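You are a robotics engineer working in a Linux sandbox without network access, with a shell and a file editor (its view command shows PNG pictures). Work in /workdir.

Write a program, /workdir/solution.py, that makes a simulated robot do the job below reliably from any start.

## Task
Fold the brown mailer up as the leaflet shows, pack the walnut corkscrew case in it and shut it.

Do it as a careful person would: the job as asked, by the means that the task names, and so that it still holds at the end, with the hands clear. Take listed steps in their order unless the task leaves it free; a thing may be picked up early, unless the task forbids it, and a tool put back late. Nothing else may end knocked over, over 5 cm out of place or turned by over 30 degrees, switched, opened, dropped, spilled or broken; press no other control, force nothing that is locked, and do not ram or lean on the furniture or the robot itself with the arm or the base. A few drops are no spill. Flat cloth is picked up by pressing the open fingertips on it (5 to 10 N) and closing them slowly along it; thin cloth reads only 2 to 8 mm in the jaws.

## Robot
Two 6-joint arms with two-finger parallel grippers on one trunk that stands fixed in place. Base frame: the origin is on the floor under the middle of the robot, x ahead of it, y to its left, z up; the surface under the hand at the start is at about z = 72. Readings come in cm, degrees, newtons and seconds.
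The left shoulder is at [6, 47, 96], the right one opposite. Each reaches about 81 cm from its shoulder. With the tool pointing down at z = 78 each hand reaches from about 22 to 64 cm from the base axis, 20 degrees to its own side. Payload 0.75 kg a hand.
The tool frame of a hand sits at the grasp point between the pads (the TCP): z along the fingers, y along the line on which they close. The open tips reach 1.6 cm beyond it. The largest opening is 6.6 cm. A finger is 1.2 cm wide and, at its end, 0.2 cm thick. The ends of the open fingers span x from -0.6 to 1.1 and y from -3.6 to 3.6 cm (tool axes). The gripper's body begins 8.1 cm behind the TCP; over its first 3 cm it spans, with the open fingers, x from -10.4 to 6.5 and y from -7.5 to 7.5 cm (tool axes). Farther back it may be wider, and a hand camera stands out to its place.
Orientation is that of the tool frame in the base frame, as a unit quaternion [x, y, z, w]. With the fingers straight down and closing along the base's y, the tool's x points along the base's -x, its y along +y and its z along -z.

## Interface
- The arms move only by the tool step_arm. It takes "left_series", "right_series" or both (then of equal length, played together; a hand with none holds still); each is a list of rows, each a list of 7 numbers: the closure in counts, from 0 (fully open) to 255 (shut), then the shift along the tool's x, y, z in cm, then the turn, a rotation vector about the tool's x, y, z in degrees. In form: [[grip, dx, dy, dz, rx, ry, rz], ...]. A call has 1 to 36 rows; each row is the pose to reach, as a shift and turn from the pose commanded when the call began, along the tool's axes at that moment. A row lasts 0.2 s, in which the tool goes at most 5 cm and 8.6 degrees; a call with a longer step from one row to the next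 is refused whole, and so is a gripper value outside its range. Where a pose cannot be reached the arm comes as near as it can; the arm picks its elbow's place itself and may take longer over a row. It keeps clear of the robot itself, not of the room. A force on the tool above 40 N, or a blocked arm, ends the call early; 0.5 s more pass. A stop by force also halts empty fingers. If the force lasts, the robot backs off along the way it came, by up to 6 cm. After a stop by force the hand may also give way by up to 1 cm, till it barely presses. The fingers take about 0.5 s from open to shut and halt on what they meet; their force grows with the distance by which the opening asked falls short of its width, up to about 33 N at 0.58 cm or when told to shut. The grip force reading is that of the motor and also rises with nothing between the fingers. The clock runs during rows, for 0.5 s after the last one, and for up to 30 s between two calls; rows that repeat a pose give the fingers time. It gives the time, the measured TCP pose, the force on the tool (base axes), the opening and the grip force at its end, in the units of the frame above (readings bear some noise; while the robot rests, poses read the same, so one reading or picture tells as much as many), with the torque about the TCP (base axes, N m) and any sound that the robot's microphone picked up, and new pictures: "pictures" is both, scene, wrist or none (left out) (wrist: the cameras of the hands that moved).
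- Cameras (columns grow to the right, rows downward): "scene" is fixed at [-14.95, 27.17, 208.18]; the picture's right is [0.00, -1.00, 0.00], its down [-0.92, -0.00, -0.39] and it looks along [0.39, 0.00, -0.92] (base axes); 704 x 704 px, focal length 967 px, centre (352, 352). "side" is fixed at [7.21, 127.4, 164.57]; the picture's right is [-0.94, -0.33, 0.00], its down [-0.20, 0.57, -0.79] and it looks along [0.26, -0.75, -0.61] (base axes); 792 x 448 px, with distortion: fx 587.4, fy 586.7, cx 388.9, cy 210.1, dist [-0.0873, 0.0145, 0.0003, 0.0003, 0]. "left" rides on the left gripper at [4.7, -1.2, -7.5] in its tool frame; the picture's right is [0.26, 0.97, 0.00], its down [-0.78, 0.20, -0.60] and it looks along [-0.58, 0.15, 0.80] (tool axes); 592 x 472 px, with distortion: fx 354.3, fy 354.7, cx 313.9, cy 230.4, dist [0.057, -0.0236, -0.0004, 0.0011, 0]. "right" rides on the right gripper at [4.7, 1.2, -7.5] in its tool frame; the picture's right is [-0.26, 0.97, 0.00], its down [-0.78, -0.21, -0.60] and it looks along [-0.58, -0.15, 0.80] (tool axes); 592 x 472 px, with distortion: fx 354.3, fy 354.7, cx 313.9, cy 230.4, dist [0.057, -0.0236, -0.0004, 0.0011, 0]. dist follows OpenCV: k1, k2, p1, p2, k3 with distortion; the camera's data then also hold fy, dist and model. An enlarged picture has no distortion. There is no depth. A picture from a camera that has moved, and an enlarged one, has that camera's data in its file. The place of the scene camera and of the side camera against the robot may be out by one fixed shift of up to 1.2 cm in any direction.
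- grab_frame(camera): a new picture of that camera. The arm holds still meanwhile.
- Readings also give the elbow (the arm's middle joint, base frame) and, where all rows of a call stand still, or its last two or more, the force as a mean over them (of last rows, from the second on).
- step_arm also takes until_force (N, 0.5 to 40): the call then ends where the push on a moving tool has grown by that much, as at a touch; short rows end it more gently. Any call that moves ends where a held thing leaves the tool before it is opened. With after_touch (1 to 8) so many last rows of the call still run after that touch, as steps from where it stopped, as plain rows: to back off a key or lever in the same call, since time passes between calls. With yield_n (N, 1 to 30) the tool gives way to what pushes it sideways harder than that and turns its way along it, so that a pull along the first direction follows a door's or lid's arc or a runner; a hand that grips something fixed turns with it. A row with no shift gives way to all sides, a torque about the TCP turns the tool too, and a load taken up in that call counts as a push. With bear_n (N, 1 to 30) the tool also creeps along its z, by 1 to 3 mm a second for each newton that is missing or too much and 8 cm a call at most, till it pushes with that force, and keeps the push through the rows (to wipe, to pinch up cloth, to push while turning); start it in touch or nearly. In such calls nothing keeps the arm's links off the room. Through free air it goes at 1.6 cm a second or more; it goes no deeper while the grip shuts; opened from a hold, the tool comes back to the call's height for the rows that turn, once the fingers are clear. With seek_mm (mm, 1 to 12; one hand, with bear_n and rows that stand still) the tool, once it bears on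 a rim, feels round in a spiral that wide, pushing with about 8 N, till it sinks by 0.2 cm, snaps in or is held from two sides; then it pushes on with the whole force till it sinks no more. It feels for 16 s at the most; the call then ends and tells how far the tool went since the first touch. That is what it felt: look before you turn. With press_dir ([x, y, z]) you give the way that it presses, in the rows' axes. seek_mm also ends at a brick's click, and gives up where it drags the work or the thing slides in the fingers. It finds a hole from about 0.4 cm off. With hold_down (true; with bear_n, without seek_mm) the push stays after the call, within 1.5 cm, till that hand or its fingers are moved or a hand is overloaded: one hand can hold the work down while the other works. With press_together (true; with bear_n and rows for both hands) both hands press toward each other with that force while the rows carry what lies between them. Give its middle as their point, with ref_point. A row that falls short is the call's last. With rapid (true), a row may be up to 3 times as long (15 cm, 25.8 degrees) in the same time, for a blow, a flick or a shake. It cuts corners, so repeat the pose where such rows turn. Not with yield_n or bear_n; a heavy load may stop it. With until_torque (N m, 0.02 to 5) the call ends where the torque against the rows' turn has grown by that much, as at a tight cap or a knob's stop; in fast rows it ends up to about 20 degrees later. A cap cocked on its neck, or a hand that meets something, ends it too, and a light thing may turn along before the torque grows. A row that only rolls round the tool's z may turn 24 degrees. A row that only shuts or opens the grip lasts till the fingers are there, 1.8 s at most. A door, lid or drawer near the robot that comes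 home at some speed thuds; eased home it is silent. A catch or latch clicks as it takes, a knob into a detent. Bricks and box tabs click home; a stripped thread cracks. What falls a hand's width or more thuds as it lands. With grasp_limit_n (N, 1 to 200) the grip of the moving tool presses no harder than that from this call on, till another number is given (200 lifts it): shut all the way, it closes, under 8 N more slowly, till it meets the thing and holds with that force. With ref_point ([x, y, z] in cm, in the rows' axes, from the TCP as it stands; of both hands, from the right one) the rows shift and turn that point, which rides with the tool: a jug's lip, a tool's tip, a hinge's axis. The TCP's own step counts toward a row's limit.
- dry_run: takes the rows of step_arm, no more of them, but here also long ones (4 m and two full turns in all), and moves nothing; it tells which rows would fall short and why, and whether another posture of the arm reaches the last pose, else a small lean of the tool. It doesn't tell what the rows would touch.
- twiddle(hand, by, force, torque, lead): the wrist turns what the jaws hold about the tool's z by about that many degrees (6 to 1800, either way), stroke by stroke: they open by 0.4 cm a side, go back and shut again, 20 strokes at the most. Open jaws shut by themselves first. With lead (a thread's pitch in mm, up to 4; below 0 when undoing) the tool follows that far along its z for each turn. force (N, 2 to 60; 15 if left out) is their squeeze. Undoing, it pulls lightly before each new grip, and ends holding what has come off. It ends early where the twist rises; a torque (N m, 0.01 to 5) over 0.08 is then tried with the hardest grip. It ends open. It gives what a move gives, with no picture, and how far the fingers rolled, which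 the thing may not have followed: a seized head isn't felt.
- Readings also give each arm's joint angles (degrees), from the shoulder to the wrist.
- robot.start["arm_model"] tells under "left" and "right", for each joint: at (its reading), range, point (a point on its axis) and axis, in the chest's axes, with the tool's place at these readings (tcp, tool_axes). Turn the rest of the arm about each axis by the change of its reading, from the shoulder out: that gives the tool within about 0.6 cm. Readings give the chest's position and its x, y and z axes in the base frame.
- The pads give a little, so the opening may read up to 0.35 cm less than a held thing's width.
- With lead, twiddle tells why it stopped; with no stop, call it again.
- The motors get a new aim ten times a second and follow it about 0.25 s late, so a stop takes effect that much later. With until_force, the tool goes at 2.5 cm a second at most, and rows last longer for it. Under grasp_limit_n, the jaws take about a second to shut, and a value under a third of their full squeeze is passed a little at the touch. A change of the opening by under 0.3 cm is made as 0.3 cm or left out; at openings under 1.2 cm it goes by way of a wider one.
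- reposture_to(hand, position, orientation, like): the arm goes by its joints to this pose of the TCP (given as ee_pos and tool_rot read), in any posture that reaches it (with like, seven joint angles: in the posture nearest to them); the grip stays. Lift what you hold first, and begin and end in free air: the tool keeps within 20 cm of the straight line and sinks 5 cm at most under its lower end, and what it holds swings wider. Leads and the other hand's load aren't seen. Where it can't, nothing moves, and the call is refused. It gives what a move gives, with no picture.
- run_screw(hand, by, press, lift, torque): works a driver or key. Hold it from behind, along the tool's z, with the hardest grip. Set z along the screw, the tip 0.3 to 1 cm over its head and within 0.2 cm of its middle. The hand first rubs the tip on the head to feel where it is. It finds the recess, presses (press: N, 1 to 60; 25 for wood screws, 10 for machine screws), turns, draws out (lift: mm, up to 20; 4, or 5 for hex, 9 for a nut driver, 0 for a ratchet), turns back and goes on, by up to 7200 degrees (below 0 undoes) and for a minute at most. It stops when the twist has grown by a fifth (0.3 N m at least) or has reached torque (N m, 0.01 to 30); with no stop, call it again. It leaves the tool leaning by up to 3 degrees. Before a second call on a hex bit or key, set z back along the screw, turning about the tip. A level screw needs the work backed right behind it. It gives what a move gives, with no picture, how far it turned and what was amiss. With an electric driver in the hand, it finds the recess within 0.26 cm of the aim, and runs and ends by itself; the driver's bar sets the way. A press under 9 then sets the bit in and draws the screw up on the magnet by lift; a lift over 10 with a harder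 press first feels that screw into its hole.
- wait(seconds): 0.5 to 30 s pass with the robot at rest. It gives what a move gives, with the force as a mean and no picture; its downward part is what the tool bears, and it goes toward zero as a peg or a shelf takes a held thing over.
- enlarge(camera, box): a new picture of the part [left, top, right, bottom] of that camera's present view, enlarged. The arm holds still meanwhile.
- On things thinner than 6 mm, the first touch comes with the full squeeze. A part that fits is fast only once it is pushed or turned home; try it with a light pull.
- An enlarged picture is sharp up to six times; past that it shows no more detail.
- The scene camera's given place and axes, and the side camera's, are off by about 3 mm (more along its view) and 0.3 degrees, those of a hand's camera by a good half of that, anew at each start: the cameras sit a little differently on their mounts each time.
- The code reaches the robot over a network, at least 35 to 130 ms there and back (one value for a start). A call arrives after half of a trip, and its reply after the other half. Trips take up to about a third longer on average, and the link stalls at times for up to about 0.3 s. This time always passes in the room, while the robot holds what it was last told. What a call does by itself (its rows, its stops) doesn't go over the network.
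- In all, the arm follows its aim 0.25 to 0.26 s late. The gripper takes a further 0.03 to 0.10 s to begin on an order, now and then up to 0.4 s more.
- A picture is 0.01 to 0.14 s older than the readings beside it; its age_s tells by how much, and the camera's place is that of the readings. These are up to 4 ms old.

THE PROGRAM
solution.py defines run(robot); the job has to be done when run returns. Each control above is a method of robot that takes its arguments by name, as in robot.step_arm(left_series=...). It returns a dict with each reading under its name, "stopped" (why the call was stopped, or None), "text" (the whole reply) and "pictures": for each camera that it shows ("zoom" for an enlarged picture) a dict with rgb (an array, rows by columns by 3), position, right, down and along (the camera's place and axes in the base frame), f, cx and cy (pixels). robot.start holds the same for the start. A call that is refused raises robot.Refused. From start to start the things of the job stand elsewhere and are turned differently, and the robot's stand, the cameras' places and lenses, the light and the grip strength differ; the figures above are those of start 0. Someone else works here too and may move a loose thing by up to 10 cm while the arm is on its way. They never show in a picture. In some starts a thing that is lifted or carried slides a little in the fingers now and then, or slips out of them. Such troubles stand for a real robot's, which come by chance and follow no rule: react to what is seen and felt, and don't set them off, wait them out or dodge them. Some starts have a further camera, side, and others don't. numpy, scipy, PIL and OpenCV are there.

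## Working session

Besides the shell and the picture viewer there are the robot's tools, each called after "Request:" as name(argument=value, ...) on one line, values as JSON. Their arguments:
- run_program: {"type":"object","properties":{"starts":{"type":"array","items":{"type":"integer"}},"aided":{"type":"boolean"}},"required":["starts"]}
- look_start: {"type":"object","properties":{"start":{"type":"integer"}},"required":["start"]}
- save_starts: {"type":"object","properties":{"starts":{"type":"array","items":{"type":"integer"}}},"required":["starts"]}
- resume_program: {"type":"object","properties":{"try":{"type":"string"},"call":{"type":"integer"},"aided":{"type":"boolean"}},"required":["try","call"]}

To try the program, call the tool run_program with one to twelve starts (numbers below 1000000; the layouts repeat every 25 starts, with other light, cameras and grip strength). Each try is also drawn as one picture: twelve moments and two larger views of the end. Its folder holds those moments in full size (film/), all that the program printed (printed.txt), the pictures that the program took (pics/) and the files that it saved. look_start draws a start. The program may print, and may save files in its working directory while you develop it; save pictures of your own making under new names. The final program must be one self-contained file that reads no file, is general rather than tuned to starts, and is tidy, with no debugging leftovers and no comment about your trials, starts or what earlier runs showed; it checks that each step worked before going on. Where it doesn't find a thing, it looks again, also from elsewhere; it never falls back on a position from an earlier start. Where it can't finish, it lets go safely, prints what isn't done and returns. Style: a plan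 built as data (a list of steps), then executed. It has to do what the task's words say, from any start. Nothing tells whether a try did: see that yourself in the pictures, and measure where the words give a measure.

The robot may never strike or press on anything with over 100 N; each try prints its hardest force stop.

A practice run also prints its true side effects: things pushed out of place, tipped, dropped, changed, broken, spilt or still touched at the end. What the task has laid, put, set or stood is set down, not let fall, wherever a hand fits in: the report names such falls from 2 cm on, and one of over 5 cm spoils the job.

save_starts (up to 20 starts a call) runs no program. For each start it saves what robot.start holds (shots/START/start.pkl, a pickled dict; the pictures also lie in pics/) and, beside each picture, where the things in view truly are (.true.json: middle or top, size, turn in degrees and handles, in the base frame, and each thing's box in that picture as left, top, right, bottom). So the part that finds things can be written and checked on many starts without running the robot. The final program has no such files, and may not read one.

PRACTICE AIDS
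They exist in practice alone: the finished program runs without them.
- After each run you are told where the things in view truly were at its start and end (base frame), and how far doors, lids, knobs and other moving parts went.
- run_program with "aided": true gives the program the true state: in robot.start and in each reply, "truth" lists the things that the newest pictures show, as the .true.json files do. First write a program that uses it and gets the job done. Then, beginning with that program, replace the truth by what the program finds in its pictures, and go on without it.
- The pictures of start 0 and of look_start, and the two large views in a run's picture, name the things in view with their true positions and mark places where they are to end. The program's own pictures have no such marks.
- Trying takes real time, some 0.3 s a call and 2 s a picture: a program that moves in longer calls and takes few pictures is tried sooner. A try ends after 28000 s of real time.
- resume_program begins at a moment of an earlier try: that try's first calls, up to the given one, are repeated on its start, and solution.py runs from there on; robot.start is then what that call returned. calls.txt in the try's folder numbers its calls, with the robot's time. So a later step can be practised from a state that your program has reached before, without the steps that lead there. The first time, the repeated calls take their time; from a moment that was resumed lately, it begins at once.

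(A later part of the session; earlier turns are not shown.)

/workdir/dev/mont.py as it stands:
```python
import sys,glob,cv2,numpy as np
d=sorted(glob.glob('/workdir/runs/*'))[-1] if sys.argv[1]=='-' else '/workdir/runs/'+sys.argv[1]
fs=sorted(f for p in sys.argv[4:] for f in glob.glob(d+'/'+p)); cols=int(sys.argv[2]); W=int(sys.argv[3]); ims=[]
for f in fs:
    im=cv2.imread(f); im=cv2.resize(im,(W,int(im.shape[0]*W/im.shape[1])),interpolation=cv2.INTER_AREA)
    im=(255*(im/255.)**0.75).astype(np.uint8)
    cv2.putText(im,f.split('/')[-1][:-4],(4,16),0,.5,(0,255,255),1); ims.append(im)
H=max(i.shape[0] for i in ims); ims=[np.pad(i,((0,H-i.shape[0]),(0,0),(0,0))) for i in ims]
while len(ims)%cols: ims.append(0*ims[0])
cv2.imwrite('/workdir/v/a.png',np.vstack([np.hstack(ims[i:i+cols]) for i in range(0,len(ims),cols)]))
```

```bash
cd /workdir && ls && wc -l src/*.py dev/*.py && cat b.sh l.sh && cat src/a_geom.py src/b_arm.py
```

```text
__pycache__
b.sh
dev
l.sh
pics
runs
shots
solution.py
src
start0
state
v
    91 src/a_geom.py
   180 src/b_arm.py
    53 src/c_model.py
    83 src/c_room.py
   139 src/d_see.py
   116 src/e_eyes.py
   306 src/f_job.py
    88 dev/devlib.py
    13 dev/e1.py
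     7 dev/e10.py
    26 dev/e11.py
    16 dev/e12.py
     8 dev/e12b.py
    19 dev/e13.py
    14 dev/e14.py
     9 dev/e15.py
    16 dev/e16.py
    14 dev/e17.py
    27 dev/e18.py
    10 dev/e19.py
    23 dev/e2.py
    25 dev/e20.py
    24 dev/e21.py
    18 dev/e3.py
    26 dev/e4.py
    16 dev/e5.py
    27 dev/e6.py
    20 dev/e7.py
    10 dev/e8.py
    13 dev/e9.py
   308 dev/f_job_friction.py
   301 dev/f_job_loosen.py
   135 dev/f_job_old.py
   174 dev/f_job_ratchet.py
    71 dev/fake.py
    58 dev/fit0.py
    32 dev/fit1.py
    26 dev/fit2.py
    10 dev/fric.py
    11 dev/ik.py
    64 dev/lib0.py
    10 dev/mont.py
    17 dev/stiff.py
     9 dev/t1.py
    23 dev/t2.py
    11 dev/t3.py
    20 dev/u.py
  2717 total
#!/bin/bash
cd /workdir; cat src/[a-y]_*.py dev/devlib.py dev/$1.py > solution.py; python3 -m py_compile solution.py
#!/bin/bash
cd /workdir; d=$(ls -d runs/* | tail -1); cut -c1-${W:-230} $d/log.txt; tail -1 $d/calls.txt | cut -c1-60; [ -n "$1" ] && python3 dev/mont.py - "$@"; true
from math import acos, atan2, cos, degrees, hypot, radians, sin

import cv2
import numpy as np
from scipy.ndimage import map_coordinates
from scipy.optimize import least_squares
from scipy.spatial import cKDTree
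from scipy.spatial.transform import Rotation

TABLE = 72.0
OPEN = 6.6      # largest opening of the jaws
HANDS = ("left", "right")
SIDE = {"left": -1, "right": 1}


class Failed(Exception):
    """A step did not work and cannot be made good."""


# ---------------------------------------------------------------- geometry

def unit(v):
    v = np.asarray(v, float)
    return v / np.linalg.norm(v)


def wrap(a, period=360.0):
    return (a + period / 2) % period - period / 2


def rot(vec):
    """Rotation matrix of a rotation vector in degrees."""
    return cv2.Rodrigues(np.radians(np.asarray(vec, float)))[0]


def rotvec(R):
    return np.degrees(Rotation.from_matrix(R).as_rotvec())


def rot_y(a):
    c, s = cos(radians(a)), sin(radians(a))
    return np.array([[c, 0, s], [0, 1, 0], [-s, 0, c]])


def rot_z(a):
    c, s = cos(radians(a)), sin(radians(a))
    return np.array([[c, -s, 0], [s, c, 0], [0, 0, 1]])


def pose(p=(0, 0, 0), R=np.eye(3)):
    T = np.eye(4)
    T[:3, :3], T[:3, 3] = R, p
    return T


def inv(T):
    return pose(-T[:3, :3].T @ T[:3, 3], T[:3, :3].T)


def apply(T, points):
    return np.asarray(points, float) @ T[:3, :3].T + T[:3, 3]


def nudge(x):
    """Pose of a shift and a rotation vector."""
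    return pose(x[:3], rot(x[3:6]))


def flat(x, y, yaw):
    """Pose of a thing that lies on the table."""
    return pose((x, y, TABLE), rot_z(yaw))


def yaw_of(T):
    return degrees(atan2(T[1, 0], T[0, 0]))


def aim(heading, lean, roll=0.0):
    """Tool axes: fingers down, leaning towards a heading; at roll 0 the jaws close across the heading."""
    return rot_z(heading) @ rot_y(180 - lean) @ rot_z(roll)


def blend(A, B, s):
    return pose(A[:3, 3] + s * (B[:3, 3] - A[:3, 3]), A[:3, :3] @ rot(s * rotvec(A[:3, :3].T @ B[:3, :3])))


def apart(A, B):
    """Distance and angle between two poses."""
    return np.linalg.norm(A[:3, 3] - B[:3, 3]), np.linalg.norm(rotvec(A[:3, :3].T @ B[:3, :3]))


# ---------------------------------------------------------------- the arms

STIFFNESS = 100 * np.array([70, 300, 260, 20, 40, 15])      # of the joints, in N cm for each radian


class Arm:
    """Kinematics of one arm, with the errors of its readings."""

    def __init__(self, hand, start):
        model = start["arm_model"][hand]
        point = np.array(model["point"]) + start["chest position"]
        self.hand, self.side = hand, SIDE[hand]
        self.shoulder = point[1]
        upper = point[3] - point[1]
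        self.upper = np.linalg.norm(upper)
        self.crook = degrees(acos(upper[2] / self.upper)) * np.sign(upper[0]) - model["at"][1]
        self.fore = np.linalg.norm(point[5] - point[3])
        self.tool = np.linalg.norm(np.array(model["tcp"]) + start["chest position"] - point[5])
        self.range = np.delete(model["range"], 2, 0)
        self.offset = np.zeros(6)       # true joint angles less the readings
        self.shift = np.zeros(3)        # true place of the shoulder less the nominal one
        self.mount = np.zeros(6)        # error of the hand camera's mount
        self.take(start)
        self.commanded = self.read.copy()
        self.goal = self.q.copy()       # readings that the last move aimed at
        self.drag = np.zeros(6)         # the way that each joint last moved
        self.lag = np.array([0.11, 0.65, 0.43, 0.16, 0.23, 0.16])   # degrees by which friction holds each joint back
        self.sag = np.array([0, 0.03, -0.04, 0, 0.08, 0])           # degrees by which each rests off its command
        self.opening = OPEN             # the opening last asked for
        self.braced = False             # while the hand holds the work down, its joints are not led anew

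    def take(self, reply):
        self.read = pose(reply[self.hand + "_ee_pos"], Rotation.from_quat(reply[self.hand + "_tool_rot"]).as_matrix())
        self.q = np.delete(reply[self.hand + "_joint angles"], 2).astype(float)
        self.gap = reply[self.hand + "_finger_gap"]
        self.force = np.array(reply[self.hand + "_wrist_force"])

    def links(self, q):
        """Elbow, wrist and tool pose at nominal joint angles."""
        waist = rot_z(self.side * q[0])
        fore = waist @ rot_y(q[1] + q[2])
        R = fore @ rot_z(self.side * q[3]) @ rot_y(q[4]) @ rot_z(self.side * q[5])
        elbow = self.shoulder + self.upper * (waist @ rot_y(q[1] + self.crook))[:, 2]
        wrist = elbow + self.fore * fore[:, 2]
        return elbow, wrist, pose(wrist + self.tool * R[:, 2], R)

    def forward(self, q):
        return self.links(q)[2]

    def true_at(self, q, read=None):
        """Where the tool truly is at these readings."""
        T = pose(self.shift) @ self.forward(q + self.offset)
        return T if read is None else T @ inv(self.forward(q)) @ read

    def true(self):
        return self.true_at(self.q, self.read)

    def loaded(self, T, force):
        """The pose to ask for so that the fingertips, held at T, push with a force."""
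        q = self.reach(T)
        tip = apply(T, (0, 0, 1.6))
        levers = np.array([apply(self.true_at(q + 0.01 * e), (0, 0, 1.6)) - tip for e in np.eye(6)]) / radians(0.01)
        return self.true_at(q + np.degrees(levers @ force / STIFFNESS))

    def lead(self, q):
        """Joint angles to ask for so that the arm comes to rest at q; the shoulder's share grows with the reach."""
        _, wrist, T = self.links(q)
        extra = (np.linalg.norm(((wrist + T[:3, 3]) / 2 - self.shoulder)[:2]) - 35) * np.eye(6)[1]
        return q + (self.lag + 0.0105 * extra) * self.drag - self.sag - 0.028 * extra

    def learn(self):
        """Put the miss at the end of a move through free air down to friction and sag."""
        q = self.solve(self.true())
        if q is not None and abs(self.q[4]) > 12:
            miss = np.clip(q - self.goal, -0.8, 0.8)
            self.sag = self.sag + 0.5 * miss
            self.lag = np.clip(self.lag - 0.08 * miss * self.drag, 0.05, 1.3)

    def solve(self, T):
        """Readings at which the tool is truly at T, or None where it is out of reach."""
        w = T[:3, 3] - self.tool * T[:3, 2] - self.shoulder - self.shift
        d = np.linalg.norm(w)
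        if not 12 < d < self.upper + self.fore - 0.8:
            return None
        heading, drop = degrees(atan2(w[1], w[0])), degrees(atan2(hypot(w[0], w[1]), w[2]))
        lift = drop - degrees(acos((self.upper ** 2 + d * d - self.fore ** 2) / (2 * self.upper * d))) - self.crook
        fore = drop + degrees(acos((self.fore ** 2 + d * d - self.upper ** 2) / (2 * self.fore * d)))
        M = (rot_z(heading) @ rot_y(fore)).T @ T[:3, :3]
        q = np.array([self.side * heading, lift, fore - lift, self.side * degrees(atan2(M[1, 2], M[0, 2])),
                      degrees(acos(np.clip(M[2, 2], -1, 1))), self.side * degrees(atan2(M[2, 1], -M[2, 0]))]) - self.offset
        return q if np.all(q > self.range[:, 0] + 2) and np.all(q < self.range[:, 1] - 2) else None

    def reach(self, T):
        q = self.solve(T)
        if q is None:
            raise Failed(f"the {self.hand} hand cannot reach {np.round(T[:3, 3], 1)}")
        return q


class Rig:
    """Both arms and the cameras."""

    def __init__(self, robot):
        self.robot = robot
        self.arms = {h: Arm(h, robot.start) for h in HANDS}
        self.reply = robot.start

    def take(self, reply):
        self.reply = reply
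        for arm in self.arms.values():
            arm.take(reply)
        return reply

    def swing_path(self, hand, corners):
        """Joint readings, one set a row, along straight lines in joint space."""
        arm = self.arms[hand]
        path = [arm.goal]
        for q in corners:
            start = path[-1]
            fine = [arm.forward(start + s * (q - start)) for s in np.linspace(0, 1, 13)]
            far, turn = 12 * np.max([apart(A, B) for A, B in zip(fine, fine[1:])], 0)
            n = max(2, int(np.ceil(max(far / 4.2, turn / 7.2, np.abs(q - start).max() / 10))))
            path += [start + (q - start) * i / n for i in range(1, n + 1)]
        return path[1:]

    def play(self, paths, gaps=None, free=False, **options):
        """Play joint paths together, leading each joint by its friction; gaps gives the jaws' opening row by row."""
        n = max(len(p) for p in paths.values())
        gaps = gaps if isinstance(gaps, dict) else dict.fromkeys(paths, gaps)
        for first in range(0, n, 36):
            series = {}
            for hand, path in paths.items():
                arm = self.arms[hand]
                back, rows = inv(arm.commanded), []
                for i in range(first, min(first + 36, n)):
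                    q = path[min(i, len(path) - 1)]
                    if not arm.braced:
                        arm.drag = np.clip(arm.drag + (q - arm.goal) / 0.15, -1, 1)
                    arm.goal, arm.commanded = q, arm.forward(arm.lead(q))
                    if gaps.get(hand) is not None:
                        arm.opening = float(np.clip(np.broadcast_to(gaps[hand], n)[i], 0, OPEN))
                    step = back @ arm.commanded
                    rows.append([round(255 * (1 - arm.opening / OPEN)), *map(float, step[:3, 3]),
                                 *map(float, rotvec(step[:3, :3]))])
                series[hand + "_series"] = rows
            self.take(self.robot.step_arm(**series, **options))
            if self.reply["stopped"]:
                for hand in paths:
                    arm = self.arms[hand]
                    arm.goal, arm.commanded, arm.drag = arm.q.copy(), arm.read.copy(), np.zeros(6)
                return False
        for hand in paths if free else ():
            self.arms[hand].learn()
        return True

    def move(self, ways, speed=12.0, gaps=None, spin=32.0, **options):
        """Move the hands together along straight lines through true poses; gaps: one opening, or one for each pose."""
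        ways = {h: [self.arms[h].true_at(self.arms[h].goal)] + (w if isinstance(w, list) else [w]) for h, w in ways.items()}
        gaps = gaps if isinstance(gaps, dict) else dict.fromkeys(ways, gaps)
        stages = {h: np.r_[self.arms[h].opening, g] for h, g in gaps.items() if np.ndim(g)}
        paths, openings = {h: [self.arms[h].goal] for h in ways}, {h: [] for h in stages}
        for k in range(1, len(ways[min(ways)])):
            far, turn = np.max([apart(w[k - 1], w[k]) for w in ways.values()], 0)
            shut = max([abs(s[k] - s[k - 1]) for s in stages.values()], default=0)
            n = max(1, int(np.ceil(max(far / speed, turn / spin, shut / speed) / 0.2 - 0.05)))
            for hand, way in ways.items():
                for i in range(1, n + 1):
                    paths[hand].append(self.arms[hand].reach(blend(way[k - 1], way[k], i / n)))
            for hand, s in stages.items():
                openings[hand] += list(np.linspace(s[k - 1], s[k], n + 1)[1:])
        return self.play({h: p[1:] for h, p in paths.items()}, {**gaps, **openings}, **options)

    def swing(self, goals, gap=None):
        """Move the hands through free air to true poses."""
        return self.play({h: self.swing_path(h, [self.arms[h].reach(T)]) for h, T in goals.items()}, gap, free=True)

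    def rest(self, hands, rows=1, gap=None, **options):
        return self.play({h: [self.arms[h].goal] * rows for h in hands}, gap, **options)
```

```bash
cd /workdir && cat src/c_model.py src/c_room.py src/f_job.py
```

```text
# ---------------------------------------------------------------- the mailer
# Its frame: X to the right, Y towards the lid, z up from the table, the origin under the middle of the base.

CARD = 0.3      # thickness of the board
WALL = 4.8      # height of the walls over their creases
MIRROR_X, MIRROR_Y = np.diag([-1.0, 1, 1, 1]), np.diag([1.0, -1, 1, 1])


def both_halves(half):
    return half + [(-x, y) for x, y in half[::-1]]


def list_panels():
    """Each panel: its parent, a point and the direction of its crease, and its outline when flat."""
    ear = [(8.48, 5.48), (12.9, 5.48), (13.28, 5.87), (13.28, 8.2), (10.75, 9.65), (8.48, 9.78)]
    panels = {
        "base": (None, (0, 0), (1, 0), both_halves([(8.84, -5.15), (8.84, 5.15)])),
        "front": ("base", (0, -5.15), (-1, 0),
                  both_halves([(0.3, -8.9), (0.9, -9.35), (1.07, -9.95), (8.6, -9.95), (8.6, -5.15)])),
        "back": ("base", (0, 5.15), (1, 0), both_halves([(8.6, 5.15), (8.6, 9.95)])),
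        "lid": ("back", (0, 9.95), (1, 0), both_halves([(7.8, 9.95), (7.8, 19.9)])),
        "tuck": ("lid", (0, 19.9), (1, 0),
                 both_halves([(7.27, 19.9), (7.27, 22.1), (7.1, 22.95), (6.68, 23.56), (6.05, 24), (5.2, 24.15)]))}
    for hand, s in SIDE.items():
        for name, parent, x, outline in (
                ("front ear", "front", 8.48, [(x, -y) for x, y in ear[::-1]]),
                ("back ear", "back", 8.48, ear),
                ("outer", "base", 8.84, [(8.84, -5.33), (13.64, -5.33), (13.64, 5.33), (8.84, 5.33)]),
                ("top", hand + " outer", 13.64, [(13.64, -4.92), (14.31, -4.9), (14.31, 4.9), (13.64, 4.92)]),
                ("inner", hand + " top", 14.31, [(14.31, -4.9), (18.97, -4.62), (18.97, 4.62), (14.31, 4.9)]),
                ("wing", "lid", 7.7, [(7.7, 10.2), (8.4, 10.35), (9.2, 10.8), (10, 11.7), (10.8, 13), (11.63, 14.45),
                                      (11.63, 17.9), (7.7, 19.33)])):
            panels[f"{hand} {name}"] = (parent, (s * x, 0), (0, -s), [(s * x, y) for x, y in outline[::s]])
    return panels


PANELS = list_panels()


def panel_poses(angles):
    """For each panel, the motion that takes it from the flat blank to its place at these fold angles."""
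    poses = {None: np.eye(4)}
    for name, (parent, point, axis, _) in PANELS.items():
        R, p = rot(np.r_[axis, 0] * angles.get(name, 0.0)), np.r_[point, CARD / 2]
        poses[name] = poses[parent] @ pose(p - R @ p, R)
    return poses


def on_panel(name, angles, x, y, z=0.0):
    """Where a point of the flat blank lies at these fold angles."""
    return apply(panel_poses(angles)[name], (x, y, z))


# ---------------------------------------------------------------- ways through free air

def block(low, high, step=1.3):
    """Points on the faces of a box."""
    grid = np.stack(np.meshgrid(*[np.linspace(a, b, max(2, int((b - a) / step) + 2)) for a, b in zip(low, high)]), -1)
    grid = grid.reshape(-1, 3)
    return grid[((grid == low) | (grid == high)).any(1)]


def sheet(outline, step=0.7):
    """Points all over a panel."""
    corners = np.float32(outline)
    grid = np.stack(np.meshgrid(*[np.arange(a, b, step) for a, b in zip(corners.min(0), corners.max(0))]), -1).reshape(-1, 2)
    inner = [p for p in grid if cv2.pointPolygonTest(corners, tuple(map(float, p)), False) > 0]
    rim = [a + (b - a) * s for a, b in zip(corners, np.roll(corners, -1, 0))
           for s in np.arange(0, 1, step / np.linalg.norm(b - a))]
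    return np.c_[np.array(inner + rim), np.full(len(inner + rim), CARD / 2)]


SHEETS = {name: sheet(panel[3]) for name, panel in PANELS.items()}
GRIPPER = np.vstack([block((-3, -7.5, -11), (3.5, 7.5, -8.1)), block((-4, -4, -24), (4, 4, -11), 2.5),
                     block((-11.5, -2.8, -14), (-3, 2.8, -8.5), 1.8), block((3, -3, -10), (6.5, 3, -6.5), 1.8)])
FINGER = np.array([(0.25 + x * min(0.55 + 0.26 * d, 2.5), y * min(0.2 + 0.36 * d, 2.8), 1.6 - d)
                   for d in np.arange(0, 9.7, 0.8) for x in (-1, 0, 1) for y in (0, 1)])


def hand_points(gap):
    finger = FINGER + (0, gap / 2, 0)
    return np.vstack([GRIPPER, finger, finger * (1, -1, 1)])


def card_points(angles):
    poses = panel_poses(angles)
    return np.vstack([apply(poses[name], points) for name, points in SHEETS.items()])


def find_route(arm, goal, gap, obstacles, room=2.0):
    """Joint readings of the corners of a short way to a goal that keeps the hand clear of obstacles, table and trunk."""
    shape, tree = hand_points(gap), cKDTree(obstacles)

    def clearance(q):
        P = apply(arm.true_at(q), shape)
        trunk = np.hypot(np.maximum(P[:, 0] - 16.5, 0), np.maximum(P[:, 2] - 89.5, 0))
        return min(tree.query(P, distance_upper_bound=room)[0].min(), P[:, 2].min() - TABLE, trunk.min(), room)

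    def length(a, b):
        far, turn = apart(places[a], places[b])
        return far + 0.3 * max(turn, 0.7 * np.abs(nodes[a] - nodes[b]).max())

    def margin(a, b):
        if (a, b) not in margins:
            steps = np.linspace(0, 1, int(length(a, b) / 1.3) + 3)[1:-1 if b == 1 else None]
            margins[a, b] = 0.0
            for s in steps:
                wanted = min(room, (ends[0] + 0.15 * s * length(a, b)) if a == 0 else room,
                             (ends[1] + 0.15 * (1 - s) * length(a, b)) if b == 1 else room)
                margins[a, b] = min(margins[a, b], clearance(nodes[a] + s * (nodes[b] - nodes[a])) - wanted)
        return margins[a, b]

    nodes, margins = [arm.goal, goal], {}
    ends, places = [clearance(q) - 0.1 for q in nodes], [arm.true_at(q) for q in nodes]
    if margin(0, 1) == 0:
        return [goal]
    groups = [[], [], []]
    for group, T in zip(groups, (places[0], arm.true_at((arm.goal + goal) / 2), places[1])):
        for shift in [(x, -arm.side * y, z) for x in (0, -5, 5) for y in (0, 6, 14) for z in (0, 5, 11, 18)]:
            q = arm.solve(pose(shift) @ T)
            if q is not None and q[4] > 10 and clearance(q) == room:
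                group.append(len(nodes))
                nodes.append(q)
                places.append(pose(shift) @ T)
    routes = [(0, k, 1) for k in range(2, len(nodes))] + [(0, a, b, 1) for a in groups[0] for b in groups[2]] + [(0, 1)]
    routes.sort(key=lambda r: sum(length(a, b) + 2 for a, b in zip(r, r[1:])))
    best, least = (0, 1), margin(0, 1)
    for route in routes:
        legs = sorted(zip(route, route[1:]), key=lambda leg: (leg not in margins, min(leg)))
        if all(margin(*leg) > least for leg in legs):
            best, least = route, min(margin(*leg) for leg in legs)
        if least == 0 or len(margins) > 250:
            break
    return [nodes[k] for k in best[1:]]


# ---------------------------------------------------------------- folding
# Poses are written for the right hand in the mailer's frame; the left hand takes their mirror images.

LEFT, RIGHT, BOTH = ("left",), ("right",), HANDS
DEEPEST = 152   # degrees to which a crease can be folded
SET = 87        # degrees at which it rests after it has been held there


def tips(point, R, y=0.0, x=0.25):
    """Tool pose that puts a spot of the fingers' ends at a point."""
    return pose(np.asarray(point, float) - R @ [x, y, 1.6], R)


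def back_off(T, by):
    return T @ pose((0, 0, -by))


def raised(T, by):
    return pose((0, 0, by)) @ T


def turn_about(T, point, vec):
    R = rot(vec)
    return pose(np.asarray(point) - R @ point, R) @ T


def side_folds(outer, roll):
    """Angles of a side flap's three creases; the one nearer the base takes most of the roll."""
    top = np.interp(roll, [0, 24, 100, 130, 180], [0, 13, 88, 100, 90])
    return {"right outer": outer, "right top": top, "right inner": roll - top}


def other(hand):
    return HANDS[hand == "left"]


class Job:
    slow = False
    def __init__(self, rig, eyes):
        self.rig, self.eyes = rig, eyes
        self.box = None
        self.holder = None
        self.angles = {name: 0.0 for name in PANELS}

    def world(self, hand, T):
        return self.box @ (T if hand == "right" else MIRROR_X @ T @ MIRROR_Y)

    def here(self, hand):
        T = inv(self.box) @ self.rig.arms[hand].true()
        return T if hand == "right" else MIRROR_X @ T @ MIRROR_Y

    def go(self, hands, way, speed=12.0, gaps=None, force=None, **options):
        """Move through poses; force: what the fingertips are to push with, one for all poses or one for each."""
        way = way if isinstance(way, list) else [way]
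        forces = np.broadcast_to(0.0 if force is None else force, (len(way), 3))
        ways = {h: [self.rig.arms[h].loaded(self.world(h, T), self.box[:3, :3] @ (F * [SIDE[h], 1, 1]))
                    for T, F in zip(way, forces)] for h in hands}
        self.aimed = way[-1]
        return self.rig.move(ways, speed, gaps, **options)

    def travel(self, hand, T, gap=None):
        """Go through free air to a pose in the base frame, round the mailer and the other hand."""
        arm, rest = self.rig.arms[hand], self.rig.arms[other(hand)]
        obstacles = np.vstack([apply(self.box, card_points(self.angles)), apply(rest.true(), hand_points(rest.gap))])
        corners = find_route(arm, arm.reach(T), max(arm.opening, gap or 0), obstacles)
        return self.rig.play({hand: self.rig.swing_path(hand, corners)}, gap, free=True)

    def swing(self, hands, T, gap=None):
        for hand in hands:
            self.travel(hand, self.world(hand, T), gap)

    def park(self, hands):
        for hand in hands:
            self.travel(hand, parked(hand))

    def lift_off(self, hands, by=6):
        here = {h: raised(self.rig.arms[h].true(), 0.8) for h in hands}
        self.rig.move({h: [T, back_off(T, by)] for h, T in here.items()}, 10, free=True)

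    def dwell(self, seconds):
        self.rig.take(self.rig.robot.wait(seconds=seconds))

    def poke(self, hand, point):
        """Pose in the base frame of the shut fingertips at a point, leaning no more than the reach needs."""
        arm = self.rig.arms[hand]
        ray = (point - arm.shoulder) * [1, 1, 0]
        lean = degrees(np.arcsin(np.clip((np.linalg.norm(ray) - 55) / 21.6, 0, 0.75)))
        return tips(point, rot(lean * np.cross(unit(ray), [0, 0, 1])) @ aim(0, 0))

    def drag(self, goal, spots):
        """Slide the flat blank to a pose under fingertips that press on it."""
        rig = self.rig
        far = max(np.linalg.norm(apply(goal, (*p, 0)) - apply(self.box, (*p, 0))) for p in spots.values())
        poses = [blend(self.box, goal, s) for s in np.linspace(0, 1, int(far / 1.2) + 2)]
        ways = {h: [self.poke(h, apply(B, (*p, CARD))) for B in poses] for h, p in spots.items()}
        rig.swing({h: raised(w[0], 6) for h, w in ways.items()}, 0)
        rig.move({h: raised(w[0], 0.6) for h, w in ways.items()}, 8, free=True)
        rig.move({h: [raised(T, -0.4) for T in w] for h, w in ways.items()}, 7)
        behind = {h: pose((w[-1][:3, 3] - rig.arms[h].true()[:3, 3]) * [1, 1, 0]) for h, w in ways.items()}
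        rig.move({h: behind[h] @ raised(w[-1], -0.4) for h, w in ways.items()}, 4)
        rig.move({h: [raised(rig.arms[h].true(), z) for z in (-0.2, 1, 6)] for h in ways}, 7)
        self.box = goal

    def hold(self, hand, T, gap=OPEN, force=14):
        """Hold the mailer down with the fingertips."""
        self.swing((hand,), back_off(T, 9), gap)
        self.go((hand,), back_off(T, 0.7), 9, free=True)
        self.go((hand,), [T, T], 3, force=[(0, 0, -3), (0, 0, -force)])
        self.holder = (hand, self.world(hand, T), force)
        self.rig.arms[hand].braced = True
        self.note("held", (hand,))

    def let_go(self, by=9):
        hand, self.holder = self.holder[0], None
        self.rig.arms[hand].braced = False
        self.lift_off((hand,), by)

    def stroke(self, hand, way, speed=6.0):
        """Work through stations of pose, opening and push, while the holding hand takes the reaction."""
        if self.slow and len(way) > self.slow:
            for k in range(0, len(way), self.slow):
                self.stroke(hand, way[k:k + self.slow], speed)
                self.note(f"k{k}", (hand,))
            return
        pushes = [self.box[:3, :3] @ (np.array(F) * [SIDE[hand], 1, 1]) for _, _, F in way]
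        ways = {hand: [self.rig.arms[hand].loaded(self.world(hand, T), F) for (T, _, _), F in zip(way, pushes)]}
        gaps = {hand: [gap for _, gap, _ in way]}
        self.aimed = way[-1][0]
        if self.holder:
            helper, T, force = self.holder
            ways[helper] = [self.rig.arms[helper].loaded(T, F * [-0.8, -0.8, 0] - [0, 0, force]) for F in pushes]
        if not self.rig.move(ways, speed, gaps):
            self.note("stop", (hand,))
            raise Failed(self.rig.reply["stopped"])

    def catch(self, hand, station, above=7):
        """Set a fingertip on the table by a flap's edge, press it against the edge and begin to lift, slowly."""
        T, gap, push = station
        outside = pose(-1.0 * unit(push)) @ T
        self.swing((hand,), raised(outside, above), gap)
        self.go((hand,), raised(outside, 0.5), 9, free=True)
        way = [(outside, gap, (0, 0, -6))] + [(T, gap, s * push - [0, 0, down]) for s, down in ((0.5, 6), (1, 6), (1, 6), (1, 4), (1, 2), (1, 0))]
        self.stroke(hand, way + [(raised(T, z), gap, push) for z in (0.1, 0.25)], 2.5)

    def loosen(self, hand, crease, outward, span, tilt, roll=90, low=2.5):
        """Pinch a flat panel between its crease and its far edge and tilt the hand, so that the panel stays a little raised."""
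        hands, press = (hand,), (0, 0, -10)
        wide, along = min(span + 1.4, OPEN), rot_z(outward)[:, 0]

        def pinned(angle, gap, inside=0.0):
            return tips(np.r_[crease, CARD] - inside * along, aim(outward + 180, -angle, roll), np.sign(roll) * (gap / 2 + 0.2))

        T = pinned(-low, wide, (wide - span) / 2 + 0.05)
        self.swing(hands, raised(T, 7), wide)
        self.go(hands, raised(T, 0.5), 9, free=True)
        self.go(hands, T, 3, force=(0, 0, -5))
        self.go(hands, [pinned(-low, span - 0.35)] * 5, 3, 0, force=press, grasp_limit_n=20)
        self.note("pinched", hands)
        gap = self.rig.arms[hand].gap
        self.go(hands, [pinned(a, gap) for a in np.linspace(-low, tilt, 7)[1:]], 6, force=press)
        self.note("tilted", hands)
        self.dwell(5)
        self.note("dwelt", hands)
        self.go(hands, pinned(0.7 * tilt, gap), 6, force=(0, 0, -5))
        self.note("eased", hands)
        self.go(hands, [raised(pinned(0.6 * tilt, gap), 0.5)] + [raised(pinned(0.55 * tilt, gap + 1, 0.3), 0.6)] * 2, 3, [0, gap + 1, gap + 1], grasp_limit_n=200)
        self.note("opened", hands)
        self.go(hands, [raised(pinned(0.4 * tilt, gap + 1, 0.3), 2), raised(pinned(5, gap + 1), 7)], 9, free=True)
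        self.note("off", hands)

    def raise_front(self, hand):
        def station(a, load=1.0):
            R = rot_y(16) @ aim(90, np.interp(a, [80, 130], [5.5, 12]), 90)
            gap = np.interp(a, [50, 100], [OPEN, 3])
            if a < 82:
                point = on_panel("front", {"front": a}, 6, -9.95) - (0, 0, 1.1)
            else:
                point = on_panel("front", {"front": a}, 6, -8.85)
            push = np.interp(a, [25, 50, 62, 90, 130, 150], [1, 4, 6.5, 6, 4.5, 3]) * np.array([-0.25, 1, 0])
            return tips(point, R, -gap / 2, 0.0), gap, load * (push + [0, 0, np.interp(a, [80, 130, 150], [0, -4.5, -6])])

        self.hold(other(hand), tips((1.2, 4.5, CARD), aim(180, 28, 180), x=-0.3))
        T = pose((0, -1.2, 0)) @ station(25)[0]
        self.swing((hand,), raised(T, 6), OPEN)
        self.go((hand,), T, 9, free=True)
        self.stroke(hand, [station(a) for a in np.linspace(25, DEEPEST, 18)], 4)
        self.note("over", (hand,))
        self.dwell(10)
        self.note("dwelt", (hand,))
        self.stroke(hand, [station(a, s) for a, s in ((140, 0.3), (122, 0.2), (105, 0.1), (88, 0), (72, 0))], 8)
        self.angles["front"] = SET
        self.lift_off((hand,), 9)
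        self.note("off", (hand,))

    def lift_lid(self, hand, to=76):
        """Lift a wing's rear edge on one corner of a fingertip, roll the other corner in under it and carry it up."""
        def station(a, tilt, turn, load=1.0):
            edge = on_panel("lid", {"back": a, "lid": min(0.8 * a, 11) * load}, 9.0, 18.86)
            R = rot(tilt * np.array([0.34, 0.94, 0])) @ aim(np.interp(a, [25, to], [-110, -97]) + turn, 5.5 + 0.2 * tilt, 90)
            push = np.interp(a, [10, 16, 30, to], [6.5, 5, 4, 2.3]) * np.array([-0.4, -0.92, 0])
            return tips(edge - (0, 0, np.interp(a, [35, to], [0, 1.5])), R, -OPEN / 2, -0.3), OPEN, load * push

        self.hold(other(hand), tips((2.5, 0.3, CARD), aim(90, 14, 180), x=-0.3))
        self.catch(hand, station(0, 0, 14))
        self.stroke(hand, [station(a, 0, 14) for a in (1.5, 2.5, 4, 6)], 2.5)
        self.note("lifted", (hand,))
        self.stroke(hand, [station(7, 14, 14), station(8, 30, 14), station(8, 30, -6)], 2.5)
        self.note("rolled", (hand,))
        self.stroke(hand, [station(a, 30, -6) for a in (10, 12, 15, 18, 22, 26, 30)], 3)
        self.note("past", (hand,))
        self.stroke(hand, [station(a, np.interp(a, [30, 60], [30, 12]), -4) for a in np.linspace(30, to, 8)[1:]], 6)
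        self.note("up", (hand,))
        self.dwell(3)
        self.stroke(hand, [station(a, 12, 0, 0) for a in (to - 15, to - 30, to - 45, to - 54)], 10)
        self.angles["back"] = 38
        self.lift_off((hand,), 7)
        self.note("off", (hand,))

    def raise_back(self, hand):
        def station(a, load=1.0):
            R = rot_y(np.interp(a, [30, 70], [22, 10])) @ aim(-90, np.interp(a, [100, 150], [3, 18]), 90)
            folds = {"back": a, "lid": load * np.interp(a, [35, 70], [0, 9]), "tuck": load * np.interp(a, [35, 70], [0, 2])}
            gap = np.interp(a, [70, 110], [OPEN, 4])
            if a < 70:
                point = on_panel("tuck", folds, 3.5, 24.15) - (0, 0, 2)
            else:
                point = on_panel("tuck", folds, 3.5, 22.15)
            return tips(point, R, -gap / 2), gap, load * 1.8 * np.array([0, -sin(radians(a)), cos(radians(a))])

        self.hold(other(hand), tips((16, 0, CARD), aim(180, 25, 180), x=-0.3))
        T, gap, _ = station(24, 0)
        self.swing((hand,), raised(T, 10), gap)
        self.go((hand,), T, 10, free=True)
        self.stroke(hand, [station(a) for a in np.linspace(32, 140, 18)], 10)
        self.note("over", (hand,))
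        self.dwell(7)
        self.stroke(hand, [station(a, 0) for a in (135, 120, 105, 92, 80)], 12)
        self.angles["back"] = 82
        self.lift_off((hand,), 6)
        self.note("off", (hand,))

    def fold_ear(self, hand, wall):
        side = 1 if wall == "back" else -1
        name = f"right {wall} ear"

        def station(b, load=1.0):
            R = aim(np.interp(b, [30, 110], [180, 162]), 42) if wall == "back" else aim(180, 36)
            folds = {wall: np.interp(b, [0, 20], [self.angles[wall], 88]), name: b}
            point = on_panel(name, folds, 12.2, side * 7.0)
            push = 2.0 * load * np.array([-sin(radians(b)), -side * cos(radians(b)), np.interp(b, [60, 120], [0, -0.5])])
            return tips(point, R, side * np.interp(b, [0, 30], [0.55, 0.2])), 0, push

        T = pose((0, side * 1.2, 0)) @ station(0)[0]
        self.swing((hand,), back_off(T, 7), 0)
        self.go((hand,), T, 9, free=True)
        self.stroke(hand, [station(b) for b in np.linspace(0, 124, 12)], 5)
        self.note("over", (hand,))
        self.dwell(7)
        T, gap, _ = station(80)
        self.stroke(hand, [station(b, 0) for b in (115, 95, 80)] + [(back_off(raised(T, 1), 7), gap, (0, 0, 0))], 9)
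        self.angles[f"{hand} {wall} ear"] = 75
        self.note("off", (hand,))

    def lift_side(self, hand):
        """Lift a side flap's edge on one corner of a fingertip, roll the other corner in under it and carry it up."""
        def station(a, tilt, turn, load=1.0):
            edge = on_panel("right inner", side_folds(a, np.interp(a, [0, 12, 85], [0, 17, 30]) * (0.5 + 0.5 * load)), 18.97, -3.6)
            R = rot((-tilt, 0, 0)) @ aim(180 - turn, 5.5 + 0.2 * max(tilt, 0), 90)
            push = np.interp(a, [8, 16, 40, 85], [6, 4, 2.5, 2]) * np.array([-1, 0, 0])
            return tips(edge - (0, 0, np.interp(a, [35, 70], [0, 1.2])), R, -gap / 2, 0.8), gap, load * push

        gap = 3.0
        self.catch(hand, station(0, 0, 14), 9)
        self.stroke(hand, [station(a, 0, 14) for a in (1.3, 2.5, 4, 5.5)], 2.5)
        self.note("lifted", (hand,))
        self.stroke(hand, [station(6.5, 13, 14), station(7.5, 26, 14), station(7.5, 26, -6)], 2.5)
        self.note("rolled", (hand,))
        self.stroke(hand, [station(a, 26, -6) for a in (10, 13, 17, 22, 27)], 3)
        self.note("past", (hand,))
        self.stroke(hand, [station(a, np.interp(a, [27, 70], [26, -10]), -3) for a in (35, 45, 55, 65, 75, 85)], 5)
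        self.note("up", (hand,))
        self.dwell(4)
        self.stroke(hand, [station(a, -10, 0, 0) for a in (70, 55, 40, 32)], 9)
        self.angles.update({hand + " outer": 45, hand + " top": 10})
        self.lift_off((hand,), 4)
        self.note("off", (hand,))

    def roll_side(self, hand):
        def station(a, t, load=1.0):
            gap = np.interp(a + t, [130, 190], [3, OPEN])
            point = on_panel("right inner", side_folds(a, t), 17.5, -2)
            push = load * np.interp(t, [70, 120], [0.5, 3.8]) * np.array([-sin(radians(a + t)), 0, cos(radians(a + t))])
            return tips(point, aim(180, np.interp(a + t, [120, 180], [10, 3]), -90), -gap / 2 - np.interp(a + t, [150, 210], [0.2, 0])), gap, push

        T, gap, _ = station(35, 55)
        self.swing((hand,), raised(T, 5), gap)
        self.go((hand,), T, 9, free=True)
        for way in (((48, 65), (60, 75), (72, 85), (82, 95)), ((88, 106), (90, 120)), ((90, 132), (90, 142)), ((90, 152), (90, 160))):
            self.stroke(hand, [station(*w) for w in way], 5)
            self.note(str(way[-1]), (hand,))
            if way[-1][1] >= 120: self.snap(f't{way[-1][1]}', (-7*(hand=='left')+7*(hand=='right'),0,4), half=8)

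    def note(self, tag, hands, y=0):
        pass
```

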